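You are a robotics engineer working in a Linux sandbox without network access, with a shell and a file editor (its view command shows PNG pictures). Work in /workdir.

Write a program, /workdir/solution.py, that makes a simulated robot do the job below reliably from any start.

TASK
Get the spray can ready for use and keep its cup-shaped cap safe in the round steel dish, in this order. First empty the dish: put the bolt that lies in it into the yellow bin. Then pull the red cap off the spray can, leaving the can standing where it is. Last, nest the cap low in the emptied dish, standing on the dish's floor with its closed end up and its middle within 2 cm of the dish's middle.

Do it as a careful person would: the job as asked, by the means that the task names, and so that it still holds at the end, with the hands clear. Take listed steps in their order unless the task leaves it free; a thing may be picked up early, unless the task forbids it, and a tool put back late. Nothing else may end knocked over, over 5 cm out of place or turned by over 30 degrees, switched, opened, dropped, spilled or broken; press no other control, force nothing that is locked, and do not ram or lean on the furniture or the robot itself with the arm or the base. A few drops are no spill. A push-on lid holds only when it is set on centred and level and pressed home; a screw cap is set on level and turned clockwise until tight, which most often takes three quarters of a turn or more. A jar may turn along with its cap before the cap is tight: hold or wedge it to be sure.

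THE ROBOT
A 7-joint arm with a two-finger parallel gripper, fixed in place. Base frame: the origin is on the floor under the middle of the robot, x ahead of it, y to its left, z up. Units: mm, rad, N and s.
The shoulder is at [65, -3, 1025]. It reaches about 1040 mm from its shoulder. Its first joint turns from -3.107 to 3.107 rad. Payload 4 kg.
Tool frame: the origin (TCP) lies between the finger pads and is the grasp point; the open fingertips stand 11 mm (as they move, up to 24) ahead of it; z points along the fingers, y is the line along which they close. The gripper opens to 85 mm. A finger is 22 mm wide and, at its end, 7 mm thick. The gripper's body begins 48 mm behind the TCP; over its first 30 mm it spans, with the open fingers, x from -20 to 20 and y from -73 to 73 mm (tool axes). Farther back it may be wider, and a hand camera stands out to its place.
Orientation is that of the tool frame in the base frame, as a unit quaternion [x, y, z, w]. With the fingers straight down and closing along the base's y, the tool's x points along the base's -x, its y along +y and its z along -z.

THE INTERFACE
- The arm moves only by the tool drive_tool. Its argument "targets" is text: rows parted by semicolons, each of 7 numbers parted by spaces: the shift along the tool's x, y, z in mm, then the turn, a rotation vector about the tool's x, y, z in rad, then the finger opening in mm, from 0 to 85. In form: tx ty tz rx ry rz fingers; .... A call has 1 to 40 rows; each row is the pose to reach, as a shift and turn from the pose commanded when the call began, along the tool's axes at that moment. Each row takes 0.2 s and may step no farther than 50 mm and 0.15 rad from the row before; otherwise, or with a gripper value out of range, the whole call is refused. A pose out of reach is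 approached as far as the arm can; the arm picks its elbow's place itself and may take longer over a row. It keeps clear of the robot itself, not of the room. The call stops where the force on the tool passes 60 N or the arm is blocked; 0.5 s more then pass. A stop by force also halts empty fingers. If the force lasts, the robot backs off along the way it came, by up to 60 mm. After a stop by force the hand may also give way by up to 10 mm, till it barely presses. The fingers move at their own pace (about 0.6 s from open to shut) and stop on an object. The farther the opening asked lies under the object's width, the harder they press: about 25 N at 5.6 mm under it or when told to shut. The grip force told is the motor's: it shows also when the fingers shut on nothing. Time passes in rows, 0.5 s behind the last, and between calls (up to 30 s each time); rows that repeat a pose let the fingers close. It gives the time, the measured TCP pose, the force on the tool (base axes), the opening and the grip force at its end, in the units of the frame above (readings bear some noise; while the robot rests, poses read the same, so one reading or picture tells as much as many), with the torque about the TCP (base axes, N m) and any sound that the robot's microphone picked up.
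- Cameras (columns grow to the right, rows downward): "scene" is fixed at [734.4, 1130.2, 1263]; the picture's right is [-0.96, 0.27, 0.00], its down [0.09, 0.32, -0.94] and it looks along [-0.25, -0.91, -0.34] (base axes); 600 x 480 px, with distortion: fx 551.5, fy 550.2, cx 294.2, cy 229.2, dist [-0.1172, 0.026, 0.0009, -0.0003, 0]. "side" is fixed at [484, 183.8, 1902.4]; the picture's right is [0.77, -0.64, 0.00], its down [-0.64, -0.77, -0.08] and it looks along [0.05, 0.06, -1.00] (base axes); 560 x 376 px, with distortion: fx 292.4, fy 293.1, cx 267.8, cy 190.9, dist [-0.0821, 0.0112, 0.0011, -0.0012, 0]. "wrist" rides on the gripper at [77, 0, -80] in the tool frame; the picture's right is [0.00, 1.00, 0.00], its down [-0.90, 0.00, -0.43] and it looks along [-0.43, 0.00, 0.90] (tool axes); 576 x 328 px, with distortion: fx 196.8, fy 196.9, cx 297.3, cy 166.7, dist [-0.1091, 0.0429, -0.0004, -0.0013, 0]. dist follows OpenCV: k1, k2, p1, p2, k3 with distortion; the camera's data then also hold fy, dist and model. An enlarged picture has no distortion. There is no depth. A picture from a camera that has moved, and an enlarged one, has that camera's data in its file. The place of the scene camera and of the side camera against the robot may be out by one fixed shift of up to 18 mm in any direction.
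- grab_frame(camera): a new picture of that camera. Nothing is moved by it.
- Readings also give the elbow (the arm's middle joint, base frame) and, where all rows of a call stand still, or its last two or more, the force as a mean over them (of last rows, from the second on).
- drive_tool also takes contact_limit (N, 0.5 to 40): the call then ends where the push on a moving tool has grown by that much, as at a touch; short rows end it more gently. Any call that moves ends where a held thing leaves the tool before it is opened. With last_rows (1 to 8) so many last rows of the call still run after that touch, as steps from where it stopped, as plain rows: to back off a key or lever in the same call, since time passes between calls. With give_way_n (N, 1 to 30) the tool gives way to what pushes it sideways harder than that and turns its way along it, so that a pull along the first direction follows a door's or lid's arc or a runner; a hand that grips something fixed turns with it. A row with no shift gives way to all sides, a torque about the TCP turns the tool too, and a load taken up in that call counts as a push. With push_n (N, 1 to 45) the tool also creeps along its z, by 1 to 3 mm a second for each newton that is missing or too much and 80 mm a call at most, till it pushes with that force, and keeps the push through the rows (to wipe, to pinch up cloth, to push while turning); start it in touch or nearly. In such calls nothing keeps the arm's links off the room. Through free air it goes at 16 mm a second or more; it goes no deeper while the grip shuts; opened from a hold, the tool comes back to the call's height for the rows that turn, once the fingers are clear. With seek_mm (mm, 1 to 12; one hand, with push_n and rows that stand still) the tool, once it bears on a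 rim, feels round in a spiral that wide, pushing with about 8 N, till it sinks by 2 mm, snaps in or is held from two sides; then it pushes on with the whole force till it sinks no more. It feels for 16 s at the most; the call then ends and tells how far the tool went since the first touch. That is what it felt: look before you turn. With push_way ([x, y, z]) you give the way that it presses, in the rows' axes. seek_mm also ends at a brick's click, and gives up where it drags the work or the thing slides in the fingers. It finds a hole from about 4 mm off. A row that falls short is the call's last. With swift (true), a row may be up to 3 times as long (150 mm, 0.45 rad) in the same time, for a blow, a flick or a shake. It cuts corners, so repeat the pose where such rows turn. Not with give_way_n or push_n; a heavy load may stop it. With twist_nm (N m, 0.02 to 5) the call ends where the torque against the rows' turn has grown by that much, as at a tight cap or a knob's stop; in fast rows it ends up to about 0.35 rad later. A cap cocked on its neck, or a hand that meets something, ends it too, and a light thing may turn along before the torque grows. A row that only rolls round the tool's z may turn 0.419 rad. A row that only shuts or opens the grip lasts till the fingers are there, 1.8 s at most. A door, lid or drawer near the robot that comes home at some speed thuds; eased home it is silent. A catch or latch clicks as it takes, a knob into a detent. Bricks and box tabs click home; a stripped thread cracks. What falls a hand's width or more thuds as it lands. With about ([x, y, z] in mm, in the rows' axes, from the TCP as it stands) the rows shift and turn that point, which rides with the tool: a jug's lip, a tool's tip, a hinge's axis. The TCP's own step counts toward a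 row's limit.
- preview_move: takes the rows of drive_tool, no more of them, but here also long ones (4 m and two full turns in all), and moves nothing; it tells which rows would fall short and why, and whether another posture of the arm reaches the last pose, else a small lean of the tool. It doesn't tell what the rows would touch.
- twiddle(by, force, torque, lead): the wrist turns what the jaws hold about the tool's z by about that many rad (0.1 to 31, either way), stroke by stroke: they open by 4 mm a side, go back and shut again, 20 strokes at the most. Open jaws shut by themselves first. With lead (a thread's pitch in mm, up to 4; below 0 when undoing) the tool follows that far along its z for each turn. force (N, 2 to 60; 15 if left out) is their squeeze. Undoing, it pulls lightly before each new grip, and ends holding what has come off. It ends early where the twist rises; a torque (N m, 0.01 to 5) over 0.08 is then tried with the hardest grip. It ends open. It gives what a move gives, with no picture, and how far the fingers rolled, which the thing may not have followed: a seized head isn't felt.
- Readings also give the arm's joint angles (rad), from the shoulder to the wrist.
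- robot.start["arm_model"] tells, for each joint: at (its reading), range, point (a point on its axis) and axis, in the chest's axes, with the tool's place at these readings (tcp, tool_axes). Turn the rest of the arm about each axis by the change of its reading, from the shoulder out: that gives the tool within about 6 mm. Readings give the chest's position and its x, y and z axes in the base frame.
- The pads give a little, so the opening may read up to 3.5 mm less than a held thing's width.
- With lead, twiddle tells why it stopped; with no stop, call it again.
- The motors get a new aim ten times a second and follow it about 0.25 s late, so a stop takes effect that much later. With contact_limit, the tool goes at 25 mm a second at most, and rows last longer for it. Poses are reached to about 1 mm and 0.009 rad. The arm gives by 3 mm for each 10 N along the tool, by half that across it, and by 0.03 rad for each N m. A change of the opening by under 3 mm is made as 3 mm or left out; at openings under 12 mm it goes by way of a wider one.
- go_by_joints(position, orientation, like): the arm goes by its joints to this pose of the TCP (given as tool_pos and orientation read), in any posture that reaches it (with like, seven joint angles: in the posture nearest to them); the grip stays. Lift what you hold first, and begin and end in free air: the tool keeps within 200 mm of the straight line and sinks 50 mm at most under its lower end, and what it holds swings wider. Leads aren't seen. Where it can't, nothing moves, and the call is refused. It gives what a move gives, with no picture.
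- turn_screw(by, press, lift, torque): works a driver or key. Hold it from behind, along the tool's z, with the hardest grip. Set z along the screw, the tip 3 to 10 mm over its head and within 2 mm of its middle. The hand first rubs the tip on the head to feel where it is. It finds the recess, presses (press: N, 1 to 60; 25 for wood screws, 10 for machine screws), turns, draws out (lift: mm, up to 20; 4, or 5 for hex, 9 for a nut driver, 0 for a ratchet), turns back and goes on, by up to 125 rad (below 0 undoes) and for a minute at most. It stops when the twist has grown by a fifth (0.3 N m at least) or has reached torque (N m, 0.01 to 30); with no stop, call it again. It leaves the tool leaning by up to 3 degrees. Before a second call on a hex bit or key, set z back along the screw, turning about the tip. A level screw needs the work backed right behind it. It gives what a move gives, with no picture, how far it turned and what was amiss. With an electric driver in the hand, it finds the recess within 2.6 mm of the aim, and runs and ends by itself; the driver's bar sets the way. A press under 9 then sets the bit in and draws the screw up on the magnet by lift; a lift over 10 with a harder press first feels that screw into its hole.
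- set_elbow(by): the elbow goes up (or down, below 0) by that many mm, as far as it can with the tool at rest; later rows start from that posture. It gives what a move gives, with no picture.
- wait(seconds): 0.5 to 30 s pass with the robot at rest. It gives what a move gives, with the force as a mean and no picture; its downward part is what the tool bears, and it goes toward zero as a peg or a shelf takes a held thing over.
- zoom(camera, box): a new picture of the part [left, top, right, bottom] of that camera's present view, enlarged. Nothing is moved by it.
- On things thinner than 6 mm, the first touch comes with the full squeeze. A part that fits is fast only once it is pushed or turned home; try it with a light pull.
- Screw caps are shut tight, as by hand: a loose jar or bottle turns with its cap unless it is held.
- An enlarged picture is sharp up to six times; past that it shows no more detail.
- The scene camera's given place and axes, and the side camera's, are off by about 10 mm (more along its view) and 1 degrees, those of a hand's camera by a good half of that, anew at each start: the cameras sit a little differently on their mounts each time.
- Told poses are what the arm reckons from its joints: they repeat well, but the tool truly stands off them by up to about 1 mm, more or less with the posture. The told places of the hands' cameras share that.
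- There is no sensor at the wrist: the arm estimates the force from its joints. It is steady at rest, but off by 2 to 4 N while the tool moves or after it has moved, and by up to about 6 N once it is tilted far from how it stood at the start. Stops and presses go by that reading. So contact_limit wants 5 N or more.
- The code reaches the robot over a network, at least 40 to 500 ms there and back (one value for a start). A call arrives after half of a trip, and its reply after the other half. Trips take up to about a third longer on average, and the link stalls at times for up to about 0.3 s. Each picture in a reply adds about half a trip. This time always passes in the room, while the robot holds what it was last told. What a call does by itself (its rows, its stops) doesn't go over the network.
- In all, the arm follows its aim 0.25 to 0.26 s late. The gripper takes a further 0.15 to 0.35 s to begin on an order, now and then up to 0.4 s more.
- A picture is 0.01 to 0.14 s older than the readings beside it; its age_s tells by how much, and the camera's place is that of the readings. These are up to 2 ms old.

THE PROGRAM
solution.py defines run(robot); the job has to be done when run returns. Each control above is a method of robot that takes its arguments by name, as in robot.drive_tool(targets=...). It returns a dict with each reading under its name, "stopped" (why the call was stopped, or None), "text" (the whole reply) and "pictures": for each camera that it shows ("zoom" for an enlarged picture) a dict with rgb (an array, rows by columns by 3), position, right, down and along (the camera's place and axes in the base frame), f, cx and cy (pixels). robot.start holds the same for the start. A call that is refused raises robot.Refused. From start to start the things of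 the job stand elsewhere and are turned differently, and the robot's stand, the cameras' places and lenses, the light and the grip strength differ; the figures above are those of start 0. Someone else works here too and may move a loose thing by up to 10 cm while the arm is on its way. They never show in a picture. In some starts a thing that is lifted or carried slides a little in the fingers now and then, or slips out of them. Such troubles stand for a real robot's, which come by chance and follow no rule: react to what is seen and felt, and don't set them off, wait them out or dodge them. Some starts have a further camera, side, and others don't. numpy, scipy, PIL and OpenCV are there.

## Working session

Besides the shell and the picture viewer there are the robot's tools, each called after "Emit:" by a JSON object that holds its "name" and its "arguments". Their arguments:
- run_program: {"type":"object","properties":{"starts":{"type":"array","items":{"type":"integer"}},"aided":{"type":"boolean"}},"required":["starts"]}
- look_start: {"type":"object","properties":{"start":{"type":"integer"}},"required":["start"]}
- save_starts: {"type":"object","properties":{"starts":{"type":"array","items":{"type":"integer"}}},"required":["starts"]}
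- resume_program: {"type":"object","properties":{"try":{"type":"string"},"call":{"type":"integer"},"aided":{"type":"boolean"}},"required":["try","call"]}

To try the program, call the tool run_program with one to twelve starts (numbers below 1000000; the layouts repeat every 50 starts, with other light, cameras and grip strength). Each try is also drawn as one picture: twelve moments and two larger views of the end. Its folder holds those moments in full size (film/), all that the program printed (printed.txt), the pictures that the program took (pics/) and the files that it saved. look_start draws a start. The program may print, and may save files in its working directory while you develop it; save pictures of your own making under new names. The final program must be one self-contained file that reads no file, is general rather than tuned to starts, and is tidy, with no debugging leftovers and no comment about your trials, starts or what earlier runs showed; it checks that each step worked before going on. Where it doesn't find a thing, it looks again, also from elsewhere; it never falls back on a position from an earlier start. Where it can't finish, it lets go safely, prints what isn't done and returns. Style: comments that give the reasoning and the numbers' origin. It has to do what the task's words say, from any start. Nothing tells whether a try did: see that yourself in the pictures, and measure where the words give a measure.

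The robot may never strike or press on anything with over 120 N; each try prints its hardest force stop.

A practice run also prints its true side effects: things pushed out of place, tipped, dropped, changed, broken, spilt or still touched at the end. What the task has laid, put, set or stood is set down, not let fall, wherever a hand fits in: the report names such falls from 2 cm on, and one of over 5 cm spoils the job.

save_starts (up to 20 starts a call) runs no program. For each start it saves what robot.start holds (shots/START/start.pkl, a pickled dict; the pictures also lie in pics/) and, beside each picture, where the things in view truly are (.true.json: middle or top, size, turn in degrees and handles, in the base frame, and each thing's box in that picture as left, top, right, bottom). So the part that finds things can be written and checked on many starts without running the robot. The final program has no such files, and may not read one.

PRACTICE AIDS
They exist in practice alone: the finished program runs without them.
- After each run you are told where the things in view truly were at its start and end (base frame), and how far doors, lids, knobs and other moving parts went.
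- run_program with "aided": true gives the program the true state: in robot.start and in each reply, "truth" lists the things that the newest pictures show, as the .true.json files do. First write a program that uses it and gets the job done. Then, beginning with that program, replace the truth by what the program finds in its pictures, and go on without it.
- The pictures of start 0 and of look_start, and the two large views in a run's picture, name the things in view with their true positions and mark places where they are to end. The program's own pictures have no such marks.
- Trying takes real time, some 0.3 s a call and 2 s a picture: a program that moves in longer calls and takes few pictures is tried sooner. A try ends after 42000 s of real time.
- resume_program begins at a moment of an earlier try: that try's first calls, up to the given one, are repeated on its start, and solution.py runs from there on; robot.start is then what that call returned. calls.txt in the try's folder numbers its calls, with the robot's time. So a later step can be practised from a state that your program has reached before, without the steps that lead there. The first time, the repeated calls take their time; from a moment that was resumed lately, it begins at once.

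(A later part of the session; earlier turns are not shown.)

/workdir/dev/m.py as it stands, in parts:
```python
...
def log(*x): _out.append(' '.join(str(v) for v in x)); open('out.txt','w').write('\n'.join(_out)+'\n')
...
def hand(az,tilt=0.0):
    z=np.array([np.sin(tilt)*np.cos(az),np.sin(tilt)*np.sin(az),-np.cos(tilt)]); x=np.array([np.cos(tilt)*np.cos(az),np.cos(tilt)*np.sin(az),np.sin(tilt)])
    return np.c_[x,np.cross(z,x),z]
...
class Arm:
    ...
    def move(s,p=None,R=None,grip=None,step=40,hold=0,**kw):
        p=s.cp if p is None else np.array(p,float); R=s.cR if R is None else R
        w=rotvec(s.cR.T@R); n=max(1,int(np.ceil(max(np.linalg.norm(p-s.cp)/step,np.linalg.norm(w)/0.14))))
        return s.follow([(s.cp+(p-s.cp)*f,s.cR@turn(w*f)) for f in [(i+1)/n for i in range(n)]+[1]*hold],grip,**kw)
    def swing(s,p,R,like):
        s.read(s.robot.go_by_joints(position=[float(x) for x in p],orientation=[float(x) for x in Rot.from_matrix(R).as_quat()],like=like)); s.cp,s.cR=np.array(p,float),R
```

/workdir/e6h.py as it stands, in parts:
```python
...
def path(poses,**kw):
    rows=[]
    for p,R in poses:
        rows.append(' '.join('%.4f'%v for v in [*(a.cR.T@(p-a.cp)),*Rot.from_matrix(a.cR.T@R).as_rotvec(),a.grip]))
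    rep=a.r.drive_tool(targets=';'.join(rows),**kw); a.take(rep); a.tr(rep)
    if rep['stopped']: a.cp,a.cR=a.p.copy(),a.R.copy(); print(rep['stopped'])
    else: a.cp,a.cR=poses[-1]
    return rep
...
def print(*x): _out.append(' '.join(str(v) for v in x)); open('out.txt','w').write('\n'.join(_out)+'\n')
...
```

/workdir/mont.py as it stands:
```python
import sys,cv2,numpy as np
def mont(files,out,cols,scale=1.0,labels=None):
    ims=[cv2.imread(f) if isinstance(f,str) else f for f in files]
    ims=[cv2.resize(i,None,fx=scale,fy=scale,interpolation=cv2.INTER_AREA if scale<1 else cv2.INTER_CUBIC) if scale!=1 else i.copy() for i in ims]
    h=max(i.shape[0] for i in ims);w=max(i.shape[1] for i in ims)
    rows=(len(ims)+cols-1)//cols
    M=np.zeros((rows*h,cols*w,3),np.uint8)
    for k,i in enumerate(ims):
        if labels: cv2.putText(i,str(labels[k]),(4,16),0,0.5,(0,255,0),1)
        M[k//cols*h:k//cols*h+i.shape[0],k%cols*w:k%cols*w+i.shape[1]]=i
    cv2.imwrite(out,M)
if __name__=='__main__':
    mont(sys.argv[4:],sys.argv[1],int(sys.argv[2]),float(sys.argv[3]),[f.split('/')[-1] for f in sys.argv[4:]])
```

```bash
cd /workdir && cat e5.py && ls runs/007_start0 runs/007_start0/pics | head -60; ls shots/0 shots/0/pics; cat shots/0/pics/000_scene.true.json | head -80
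```

```text
def wrap(x,c=0,p=np.pi): return (x-c+p/2)%p-p/2+c
SH=np.array([60,0,1025.])
def reach(p,R): return np.linalg.norm(np.array(p)-310*R[:,2]-SH)
def radial(P): return np.arctan2(P[1],P[0]-60)
def viewpose(P,dist,az,tilt):
    R=hand(az,tilt); ray=np.array([-np.sin(.2),0,np.cos(.2)])
    return np.array(P)-R@(ray*dist+[77,0,-80]),R
FREE=[112,0,464,200]
def run(robot):
    a=Arm(robot); T=a.truth
    show=a.show; a.show=lambda t:(show(t) if (t!='mv' or a.rep['stopped'] or np.linalg.norm(a.p-a.cp)>4) else None)
    def look(P,rad,tag):
        c=dict(robot.start['pictures']['wrist']); c['position']=a.p+a.R@[77,0,-80]
        c['right']=a.R@[0,1,0]; c['down']=a.R@[-.902,0,-.432]; c['along']=a.R@[-.432,0,.902]
        u=proj(c,P); h=min(160,max(30,197*rad/((np.array(P)-c['position'])@c['along']))); w=h*1.756
        u=np.clip(u,[w,h],[576-w,328-h])
        return a.pic(box=[u[0]-w,u[1]-h,u[0]+w,u[1]+h],tag=tag)
    p,R=viewpose([540,-50,780],480,0,.25); gbj(a,p,R,[-0.1,0.4,0,1.0,0,1.5,0.1]); a.pic(box=[0,0,576,328],tag='survey')
    a.move(*viewpose([540,380,780],480,0,.35)); a.pic(box=[0,0,576,328],tag='survey')
    D=np.array(T['parts dish']['top']); L=np.array([D[0],D[1]+40,780])
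    for az,tilt,dist in ((0.3,.8,370),(1.9,0,340),(0.3,0,340),(-1.3,0,340)):
        a.move(*viewpose(L,dist,az,tilt)); a.pic(box=FREE,tag='calib')
        look(T['parts dish']['top'],95,'dish')
    for z in (930,870,850):
        B=np.array(T['bolt']['centre']); az=wrap(np.radians(T['bolt']['yaw']),radial(B))
        a.move([*B[:2],z],hand(az),grip=40); look(T['parts dish']['top'],85,'bolt')
    for k in range(3):
        B=np.array(T['bolt']['centre']); az=wrap(np.radians(T['bolt']['yaw']),radial(B))
        a.move([*B[:2],845],hand(az),grip=32)
        a.move([*B[:2],810],contact_limit=5,step=5,tag='touch'); look(T['parts dish']['top'],70,'boltlow')
        if np.linalg.norm(np.array(T['bolt']['centre'])-B)<4: break
        a.move(a.cp+[0,0,30]); look(T['parts dish']['top'],85,'bolt')
    a.move(a.cp+[0,0,2])
    a.move(grip=0,hold=3,tag='grip')
    a.move([*a.cp[:2],970],tag='lift'); look(T['parts dish']['top'],95,'emptydish')
    b=T['parts bin']; c=np.array(b['centre']); az=wrap(np.radians(b['yaw']+90),radial(c)); ax=hand(az)[:,0]
    a.move([*(c-20*ax)[:2],990],hand(az),tag='carry'); a.pic(box=[0,0,576,328],tag='bin')
    for z in (935,935):
        b=T['parts bin']; c=np.array(b['centre']); az=wrap(np.radians(b['yaw']+90),az); ax=hand(az)[:,0]
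        a.move([*(c-20*ax)[:2],z],hand(az)); a.pic(box=[0,0,576,328],tag='binlow')
    a.move([*a.cp[:2],795],contact_limit=5,step=5,tag='touchbin'); 
    a.move(grip=22,hold=2,tag='rel'); a.move([*a.cp[:2],960]); look(np.r_[c[:2],785],110,'inbin'); print(T['bolt'],T['parts bin'])
    a.move([480,100,1070],hand(.3,.2),grip=85)
    C=np.array(T['lid']['centre']); az=radial(C)
    for tilt in np.radians(np.arange(15,65,5)):
        R=hand(az,tilt); G=C+[0,0,4]
        if max(reach(G+[0,0,60],R),reach(G-130*R[:,2]+[0,0,15],R))<705: break
    print('tilt',np.degrees(tilt))
    for d in (130,80,50):
        C=np.array(T['lid']['centre']); G=C+[0,0,4]; a.move(G-R[:,2]*d+[0,0,15*(d>60)],R,grip=85); look(C,70,'cap')
    C=np.array(T['lid']['centre']); G=C+[0,0,4]
    a.move(G-R[:,2]*50)
    a.move(G,contact_limit=8,step=10,tag='down'); look(C,70,'caplow')
    a.move(grip=0,hold=3,tag='grip')
    P0,R0=a.cp.copy(),a.cR.copy(); side=R0[:,1]; fw=np.cross([0,0,1],side)
    def pose(rv,piv,dz=0):
        Q=Rot.from_rotvec(rv).as_matrix(); c=np.array([P0[0],P0[1],piv]); return c+Q@(P0-c)+[0,0,dz],Q@R0
    def st(tag):
        a.pic('scene',tag=tag); L,K=T['lid'],T['penetrating oil can']; r=a.rep
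        print(tag,'| lid',L['centre'],L['yaw'],L['tilt'],'can',K['centre'],K['yaw'],K['tilt'],'F',r['contact_force'],'T',r['wrist_torque'],r['opening'],r['stopped'],[l for l in r['text'].split('\n') if 'sound' in l or 'hear' in l])
    for amp in (0.03,0.05,0.08,0.12,0.16):
        for s in (1,-1): a.move(*pose(fw*amp*s,910),hold=1); r=a.rep; print('   rock',amp*s,r['contact_force'],r['wrist_torque'],[k for k in r if 'sound' in k])
        a.move(P0,R0); fz=[]
        for dz in (3,5,7): a.move(P0+[0,0,dz],hold=1); fz.append(a.rep['contact_force'][2])
        st(f'amp {amp} fz {fz}')
        if T['penetrating oil can']['centre'][2]<863: break
        a.move(P0)
    a.move(P0+[0,0,48],step=15,tag='off'); look(a.p,70,'held')
    D=np.array(T['parts dish']['top']); R=hand(radial(D),tilt)
    for da in (0,.3,.6,.9):
        R=hand(radial(D)+da,tilt)
        if reach(D+[0,0,27],R)>290: break
    fwd=np.r_[R[:2,0],0]/np.linalg.norm(R[:2,0])
    a.move([*(D-fwd*70)[:2],985],R,step=30,tag='carry'); a.pic(box=[0,0,576,328],tag='dishheld')
    D=np.array(T['parts dish']['top'])
    a.move([*D[:2],865],R); a.pic(box=[0,0,576,328],tag='dishheld')
    D=np.array(T['parts dish']['top'])
    a.move([*D[:2],810],contact_limit=5,step=5,tag='touchdish')
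    a.move(grip=85,hold=3); a.move(a.cp-R[:,2]*60+[0,0,60]); look(D,95,'final'); st('end')
    a.save()
runs/007_start0:
calls.txt
film
film.png
log.pkl
pics
printed.txt
solution.py

runs/007_start0/pics:
000_scene.json
000_scene.png
000_side.json
000_side.png
000_wrist.json
000_wrist.png
003_zoom.json
003_zoom.png
005_zoom.json
005_zoom.png
008_zoom.json
008_zoom.png
009_zoom.json
009_zoom.png
011_zoom.json
011_zoom.png
012_zoom.json
012_zoom.png
015_zoom.json
015_zoom.png
016_zoom.json
016_zoom.png
018_zoom.json
018_zoom.png
019_zoom.json
019_zoom.png
022_zoom.json
022_zoom.png
024_zoom.json
024_zoom.png
026_zoom.json
026_zoom.png
030_zoom.json
030_zoom.png
034_zoom.json
034_zoom.png
037_zoom.json
037_zoom.png
039_zoom.json
039_zoom.png
041_zoom.json
041_zoom.png
046_zoom.json
046_zoom.png
050_zoom.json
050_zoom.png
052_zoom.json
052_zoom.png
054_zoom.json
054_zoom.png
shots/0:
pics
start.pkl

shots/0/pics:
000_scene.json
000_scene.png
000_scene.true.json
000_side.json
000_side.png
000_side.true.json
000_wrist.json
000_wrist.png
000_wrist.true.json
{"time_s": 0.0, "things": [{"name": "bolt", "centre": [585.0, 250.0, 803.0], "size": [58.0, 20.0, 17.0], "yaw": -90.0, "tilt": 0, "foot_top_z": [794.0, 811.0], "box": [231, 273, 245, 290]}, {"name": "parts bin", "centre": [567.0, 26.0, 842.0], "size": [150.0, 235.0, 125.0], "yaw": 123.0, "tilt": 0, "foot_top_z": [780.0, 905.0], "handles": [[662.0, 89.0, 845.0]], "box": [159, 173, 287, 265]}, {"name": "penetrating oil can", "centre": [620.0, 684.0, 861.0], "size": [66.0, 66.0, 162.0], "yaw": -120.0, "tilt": 0, "foot_top_z": [780.0, 941.0], "box": [242, 379, 306, 492]}, {"name": "lid", "centre": [620.0, 684.0, 933.0], "size": [66.0, 66.0, 46.0], "yaw": -120.0, "tilt": 0, "foot_top_z": [910.0, 956.0], "box": [241, 322, 306, 395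]}, {"name": "parts dish", "top": [585.0, 250.0, 794.0], "size": [94.0, 94.0], "yaw": -90.0}]}
```

View /workdir/start0/pics/000_scene.png

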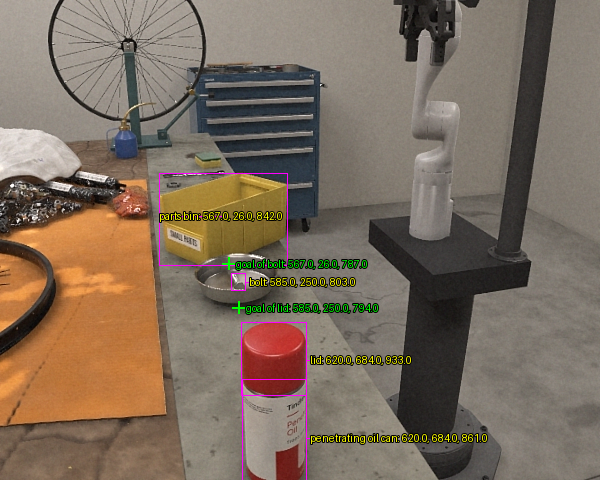

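```bash
cd /workdir && cat > dev/vlog.py <<'E'
import sys,pickle,cv2,numpy as np
sys.path.insert(0,'/workdir')
from mont import mont
def show(run,out,tags=None,cols=4,scale=.7):
    L=pickle.load(open(f'runs/{run}/log.pkl','rb'))
    L=[l for l in L if tags is None or l['tag'].split(' ')[0] in tags]
    mont([np.ascontiguousarray(l['pic']['rgb'][...,::-1]) for l in L],out,cols,scale,[l['tag'][:20] for l in L])
    return L
if __name__=='__main__':
    L=show(sys.argv[1],sys.argv[2],sys.argv[3].split(',') if len(sys.argv)>3 and sys.argv[3] else None,int(sys.argv[4]) if len(sys.argv)>4 else 4,float(sys.argv[5]) if len(sys.argv)>5 else .7)
    print([(l['tag'],l['pic']['rgb'].shape[:2]) for l in L][:40])
E
python dev/vlog.py 007_start0 v/a.png survey,calib,dish,bolt,boltlow,emptydish,bin,binlow,inbin,cap,caplow,held,dishheld,final 5 0.55; python -c "
import pickle
L=pickle.load(open('/workdir/runs/007_start0/log.pkl','rb'))
print({k:(v if k!='rgb' else v.shape) for k,v in L[0]['pic'].items()})
S=pickle.load(open('/workdir/shots/0/start.pkl','rb'))
for c in S['pictures']: print(c,{k:(v if k!='rgb' else v.shape) for k,v in S['pictures'][c].items()})
print([k for k in S])
"
```

```text
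[('survey', (326, 576)), ('survey', (326, 576)), ('calib', (326, 576)), ('dish', (326, 576)), ('calib', (326, 576)), ('dish', (326, 576)), ('calib', (326, 576)), ('dish', (326, 576)), ('calib', (326, 576)), ('dish', (326, 576)), ('bolt', (326, 576)), ('bolt', (326, 576)), ('bolt', (326, 576)), ('boltlow', (326, 576)), ('emptydish', (326, 576)), ('bin', (326, 576)), ('binlow', (326, 576)), ('binlow', (326, 576)), ('inbin', (326, 576)), ('cap', (326, 576)), ('cap', (326, 576)), ('cap', (326, 576)), ('caplow', (326, 576)), ('held', (326, 576)), ('dishheld', (326, 576)), ('dishheld', (326, 576)), ('final', (326, 576))]
{'position': array([ 516. ,  -50.2, 1258.7]), 'right': array([ 4.0e-04, -1.0e+00, -2.7e-03]), 'down': array([-9.810e-01, -8.000e-04,  1.944e-01]), 'along': array([-0.1944,  0.0025, -0.9809]), 'f': 184.4, 'cx': 293.1, 'cy': 165.8, 'age_s': 0.085, 'rgb': (326, 576, 3)}
scene {'position': array([ 734.4, 1130.2, 1263. ]), 'right': array([-0.963 ,  0.2695,  0.    ]), 'down': array([ 0.0903,  0.3228, -0.9422]), 'along': array([-0.2539, -0.9073, -0.3352]), 'f': 551.5, 'cx': 294.2, 'cy': 229.2, 'fy': 550.2, 'dist': array([-0.1172,  0.026 ,  0.0009, -0.0003,  0.    ]), 'model': 'radial', 'age_s': 0.105, 'rgb': (480, 600, 3)}
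wrist {'position': array([ 181.2,  273.8, 1270.3]), 'right': array([7.0e-04, 1.0e+00, 2.1e-03]), 'down': array([ 0.9017, -0.0016,  0.4323]), 'along': array([ 0.4323,  0.0016, -0.9017]), 'f': 196.8, 'cx': 297.3, 'cy': 166.7, 'fy': 196.9, 'dist': array([-0.1091,  0.0429, -0.0004, -0.0013,  0.    ]), 'model': 'radial', 'age_s': 0.083, 'rgb': (328, 576, 3)}
side {'position': array([ 484. ,  183.8, 1902.4]), 'right': array([ 0.7692, -0.6391,  0.    ]), 'down': array([-0.6368, -0.7664, -0.084 ]), 'along': array([ 0.0537,  0.0646, -0.9965]), 'f': 292.4, 'cx': 267.8, 'cy': 190.9, 'fy': 293.1, 'dist': array([-0.0821,  0.0112,  0.0011, -0.0012,  0.    ]), 'model': 'radial', 'age_s': 0.106, 'rgb': (376, 560, 3)}
['stopped', 'text', 'time_s', 'tool_pos', 'orientation', 'contact_force', 'wrist_torque', 'opening', 'grasp_force', 'joint angles', 'elbow', 'chest position', 'chest axes', 'pictures', 'arm_model']
```

View /workdir/v/a.png

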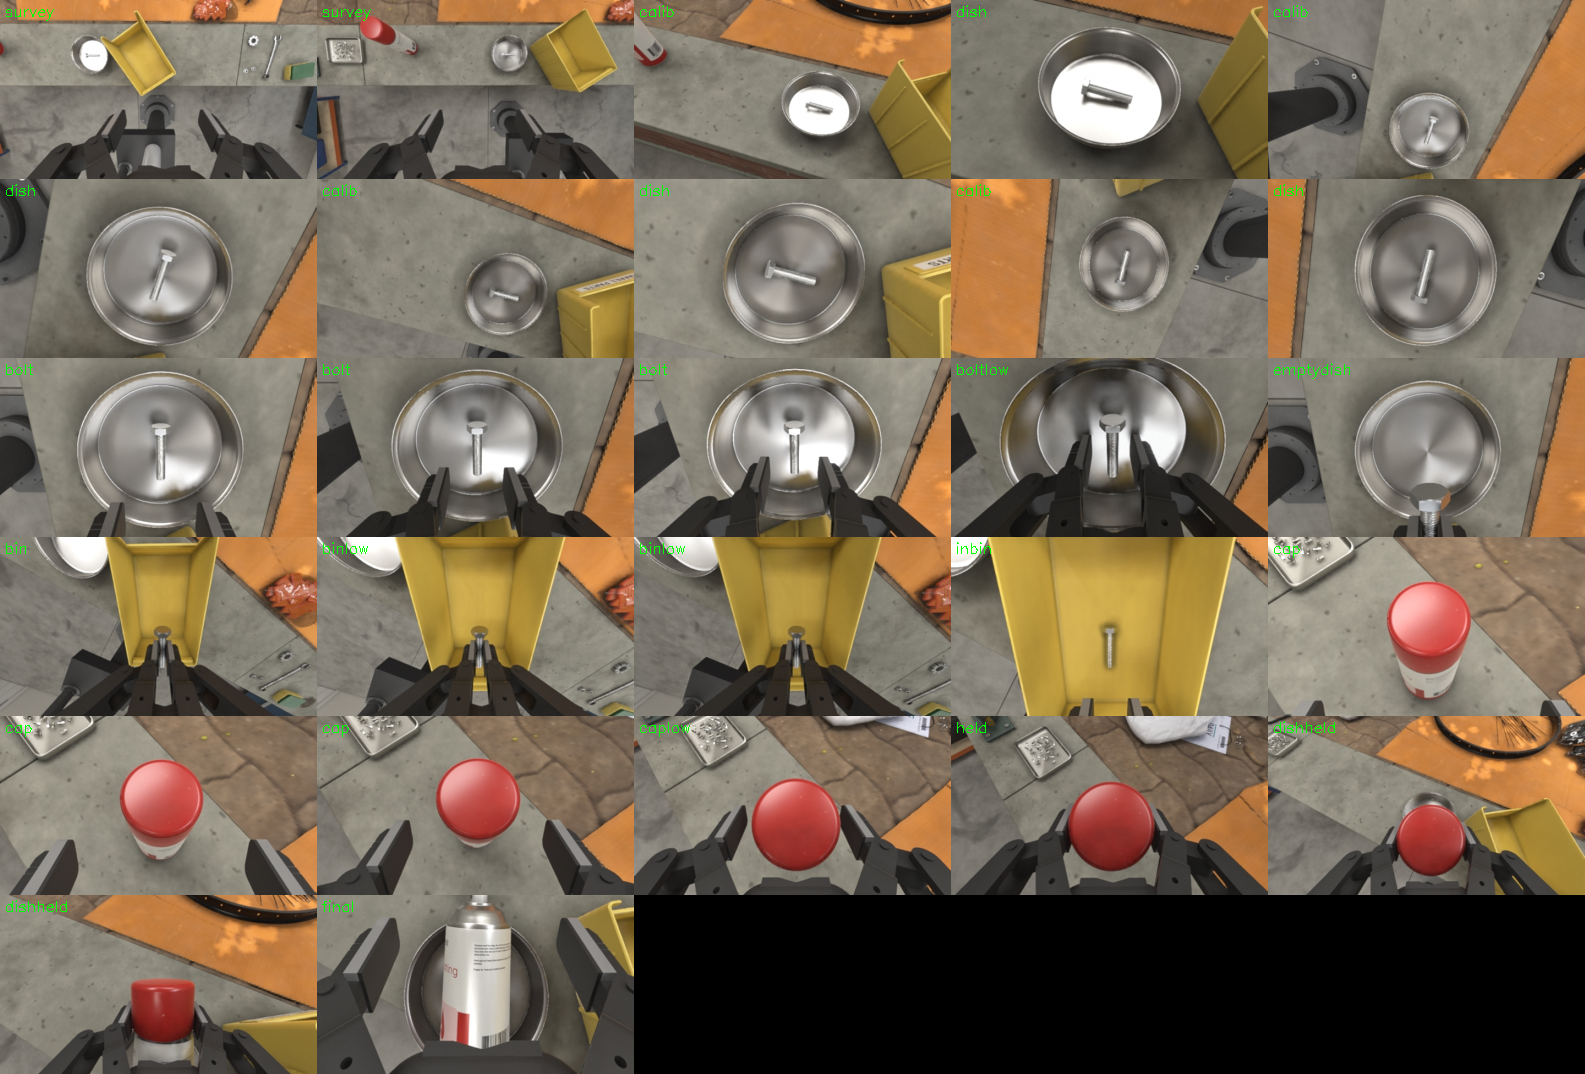

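```bash
cd /workdir && python - <<'E'
import pickle,numpy as np
from scipy.spatial.transform import Rotation as Rot
np.set_printoptions(precision=2,suppress=True,linewidth=200)
S=pickle.load(open('shots/0/start.pkl','rb'))
m=S['arm_model']
for k,v in m.items():
    if isinstance(v,list) and isinstance(v[0],dict):
        for j in v: print(j)
    else: print(k,v)
for i in range(0,40,4):
    S=pickle.load(open(f'shots/{i}/start.pkl','rb')); w=S['pictures']['wrist']; R=Rot.from_quat(S['orientation']).as_matrix()
    print(i,S['tool_pos'],S['chest position'],S['arm_model']['joints'][1]['point'],R.T@(w['position']-S['tool_pos']),R.T@w['along'],w['f'],w['cx'],w['cy'],w['rgb'].shape,S['opening'])
E
python mont.py v/a.png 4 0.7 shots/{0,1,2,3,4,5,6,7,8,9,10,11}/pics/000_wrist.png
```

```text
at [1.02538, 0.06405, 0.09355, 1.3282, -0.00524, 1.74585, 2.20924]
range [[-3.05433, 3.05433], [-2.19911, 2.19911], [-3.05433, 3.05433], [0.03491, 2.53073], [-3.05433, 3.05433], [-2.04204, 2.04204], [-3.05433, 3.05433]]
point [[60.0, 0.0, -128.4], [64.6, -2.8, 0.0], [77.0, 5.4, 209.9], [78.9, 20.7, 419.9], [195.9, 189.3, 456.9], [257.8, 273.2, 475.7], [258.2, 273.7, 308.3]]
axis [[0.0, 0.0, 1.0], [-0.8549, 0.5188, 0.0], [-0.0332, -0.0547, -0.9979], [-0.8028, 0.5962, -0.006], [-0.5859, -0.7906, -0.1778], [-0.8034, 0.5955, -0.0008], [-0.0029, -0.0025, 1.0]]
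slides [False, False, False, False, False, False, False]
tcp [258.6, 274.1, 166.2]
tool_axes [[-1.0, -0.0006, -0.0029], [-0.0006, 1.0, 0.0025], [0.0029, 0.0025, -1.0]]Traceback (most recent call last):
  File "<stdin>", line 12, in <module>
KeyError: 'joints'
```

View /workdir/v/a.png

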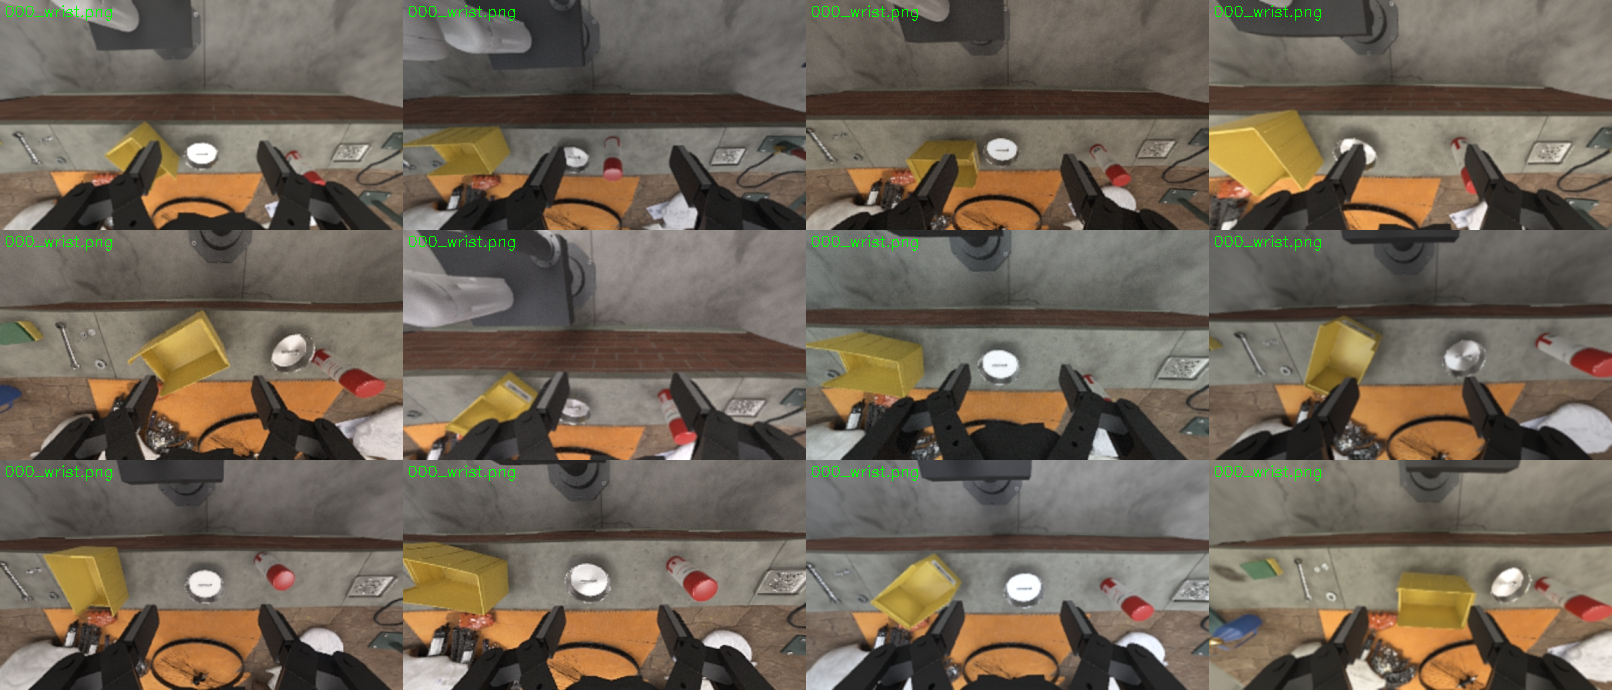

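```bash
cd /workdir && python - <<'E'
import pickle,numpy as np
from scipy.spatial.transform import Rotation as Rot
np.set_printoptions(precision=2,suppress=True,linewidth=200)
for i in range(0,40,3):
    S=pickle.load(open(f'shots/{i}/start.pkl','rb')); w=S['pictures']['wrist']; R=Rot.from_quat(S['orientation']).as_matrix()
    print(i,S['tool_pos'],np.round(R[:,0],2),S['chest position'],S['arm_model']['point'][1],R.T@(w['position']-S['tool_pos']),R.T@w['along'],w['f'],w['cx'],w['cy'],w['rgb'].shape,S['opening'])
E
ls runs/035_start3/film; ls runs/007_start1/pics | tail -12
```

```text
0 [258.5, 274.0, 1190.9] [-1.  0. -0.] [-0.1, -0.0, 1024.8] [64.6, -2.8, 0.0] [ 76.98  -0.04 -79.71] [-0.43 -0.    0.9 ] 196.8 297.3 166.7 (328, 576, 3) 85.2
3 [292.6, 354.6, 1096.0] [-1.  0.  0.] [-0.2, -0.0, 1024.9] [64.6, -2.8, 0.0] [ 76.9   -0.25 -79.7 ] [-0.43  0.    0.9 ] 196.8 297.3 166.7 (328, 576, 3) 85.1
6 [383.2, 254.4, 1126.0] [-1.  0.  0.] [-0.1, 0.0, 1024.7] [63.1, -4.4, 0.0] [ 73.8   0.  -74.2] [-0.43 -0.    0.9 ] 196.8 297.3 166.7 (328, 576, 3) 85.2
9 [399.0, 228.0, 1133.0] [-1.  0.  0.] [0.0, 0.3, 1024.7] [62.2, -4.9, 0.0] [ 76.2   0.1 -79.5] [-0.43 -0.    0.9 ] 196.8 297.3 166.7 (328, 576, 3) 85.3
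12 [460.0, 6.0, 1096.3] [-1.  0. -0.] [-0.0, 0.0, 1024.7] [56.0, -3.6, 0.0] [ 76.44  -0.2  -79.55] [-0.43 -0.    0.9 ] 196.8 297.3 166.7 (328, 576, 3) 85.0
15 [376.2, 18.1, 1182.3] [-1.  0. -0.] [0.1, -0.0, 1024.9] [64.9, 2.2, 0.0] [ 77.34   0.35 -79.65] [-0.43  0.    0.9 ] 196.8 297.3 166.7 (328, 576, 3) 85.3
18 [117.4, 357.2, 1096.7] [-1.  0. -0.] [-0.2, -0.0, 1024.8] [65.3, -0.9, 0.0] [ 77.64   0.2  -79.26] [-0.43  0.    0.9 ] 196.8 297.3 166.7 (328, 576, 3) 85.2
21 [190.4, 324.2, 1198.9] [-1.  0.  0.] [-0.1, -0.0, 1024.8] [65.2, -1.2, 0.0] [ 77.   -0.7 -79.4] [-0.43 -0.    0.9 ] 196.8 297.3 166.7 (328, 576, 3) 85.1
24 [250.4, 280.6, 1146.8] [-1.  0.  0.] [0.1, 0.1, 1024.8] [64.4, -3.0, 0.0] [ 77.16   0.6  -79.45] [-0.43  0.    0.9 ] 196.8 297.3 166.7 (328, 576, 3) 85.1
27 [186.7, 326.6, 1096.6] [-1. -0. -0.] [0.2, 0.1, 1024.8] [65.0, -2.0, 0.0] [ 77.44  -0.36 -79.55] [-0.43 -0.    0.9 ] 196.8 297.3 166.7 (328, 576, 3) 85.1
30 [429.5, -164.7, 1132.2] [-1.  0.  0.] [0.1, 0.1, 1024.7] [59.8, -5.4, 0.0] [ 77.5   0.3 -79.4] [-0.43 -0.    0.9 ] 196.8 297.3 166.7 (328, 576, 3) 85.2
33 [274.0, 258.2, 1190.3] [-1.  0.  0.] [0.1, 0.2, 1024.9] [64.3, -3.2, 0.0] [ 76.7   -0.05 -79.9 ] [-0.43  0.    0.9 ] 196.8 297.3 166.7 (328, 576, 3) 85.2
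36 [262.2, 269.5, 1154.5] [-1.  0.  0.] [0.0, -0.0, 1024.9] [64.3, -3.2, 0.0] [ 77.   -0.4 -79.7] [-0.43 -0.    0.9 ] 196.8 297.3 166.7 (328, 576, 3) 85.2
39 [430.4, 170.1, 1096.2] [-1.  0.  0.] [-0.1, 0.1, 1024.8] [59.6, -5.4, 0.0] [ 76.2   0.1 -79.5] [-0.43 -0.    0.9 ] 196.8 297.3 166.7 (328, 576, 3) 85.2
00_0s.png
01_7s.png
02_7s.png
03_13s.png
04_19s.png
05_19s.png
06_25s.png
07_25s.png
08_30s.png
09_36s.png
10_36s.png
11_37s.png
105_scene.json
105_scene.png
108_zoom.json
108_zoom.png
110_zoom.json
110_zoom.png
113_zoom.json
113_zoom.png
118_zoom.json
118_zoom.png
119_scene.json
119_scene.png
```

```bash
cd /workdir && python - <<'E'
import pickle,numpy as np
from scipy.spatial.transform import Rotation as Rot
np.set_printoptions(precision=1,suppress=True,linewidth=200)
for i in range(0,40):
    S=pickle.load(open(f'shots/{i}/start.pkl','rb')); w=S['pictures']['wrist']; R=Rot.from_quat(S['orientation']).as_matrix()
    m=R.T@(w['position']-S['tool_pos'])
    if np.linalg.norm(m-[77,0,-79.6])>1.5: print(i,m,np.round(R.T@w['along'],3).tolist(),w['f'])
E
cat > dev/h1.py <<'E'
def run(robot):
    a=Arm(robot); L=[]
    def pic(cam,box,tag):
        rep=robot.zoom(camera=cam,box=[int(b) for b in box]); L.append(dict(tag=tag,pic=rep['pictures']['zoom'],p=a.p,R=a.R,opening=a.opening,truth=dict(a.truth)))
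    sc=robot.start['pictures']['scene']
    def px(P):
        d=P-sc['position']; return np.array([d@sc['right'],d@sc['down']])/(d@sc['along'])*sc['f']+[sc['cx'],sc['cy']]
    P=np.array([540,380,1020.]); v=sc['position']-P; azc=np.arctan2(v[1],v[0])
    for az,o in ((azc-np.pi/2,85),(azc,85),(azc,35),(azc,10)):
        a.swing(P,hand(az),[.6,.4,0,1.2,0,1.5,az-.6]); a.move(grip=o,hold=3)
        u=px(P+[0,0,80]); pic('scene',[u[0]-125,max(0,u[1]-100),u[0]+125,max(0,u[1]-100)+200],'hand')
    a.swing([540,450,1020],hand(1.57),[.6,.4,0,1.2,0,1.5,1.0])
    for o in (85,60,35):
        a.move(grip=o,hold=3); pic('wrist',[180,160,414,293],'fing')
    a.move(grip=85,hold=3)
    pic('wrist',[170,185,270,242],'fl'); pic('wrist',[324,185,424,242],'fr')
    pickle.dump(L,open('log.pkl','wb'))
E
./mk h1.py ""
```

```text
6 [ 73.8   0.  -74.2] [-0.432, -0.0, 0.902] 196.8
```

Emit:
{"name": "run_program", "arguments": {"starts": [0], "aided": true}}

```text
start 0: the program ran to its end; ended at 34 s after 22 calls; force stops 0; side effects: none; picture: runs/036_start0/film.png
truly, at the start (base frame, mm): bolt middle [585.0, 250.0, 803.0], turned -90.0 degrees; parts bin middle [567.0, 26.0, 842.0], turned 123.0 degrees; penetrating oil can middle [620.0, 684.0, 861.0], turned -120.0 degrees; lid middle [620.0, 684.0, 933.0], turned -120.0 degrees; parts dish top [585.0, 250.0, 794.0], turned -90.0 degrees
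truly, at the end (base frame, mm): bolt middle [585.0, 250.0, 803.0], turned -90.0 degrees; parts bin middle [567.0, 26.0, 842.0], turned 123.0 degrees; penetrating oil can middle [620.0, 684.0, 861.0], turned -120.0 degrees; lid middle [620.0, 684.0, 933.0], turned -120.0 degrees; parts dish top [585.0, 250.0, 794.0], turned -90.0 degrees; steel parts dish middle [585.0, 250.0, 801.0], turned -90.0 degrees
```

```bash
cd /workdir && python dev/vlog.py 036_start0 v/a.png "" 3 1.0
```

```text
[('hand', (479, 600)), ('hand', (479, 600)), ('hand', (479, 600)), ('hand', (479, 600)), ('fing', (326, 576)), ('fing', (326, 576)), ('fing', (326, 576)), ('fl', (326, 576)), ('fr', (326, 576))]
```

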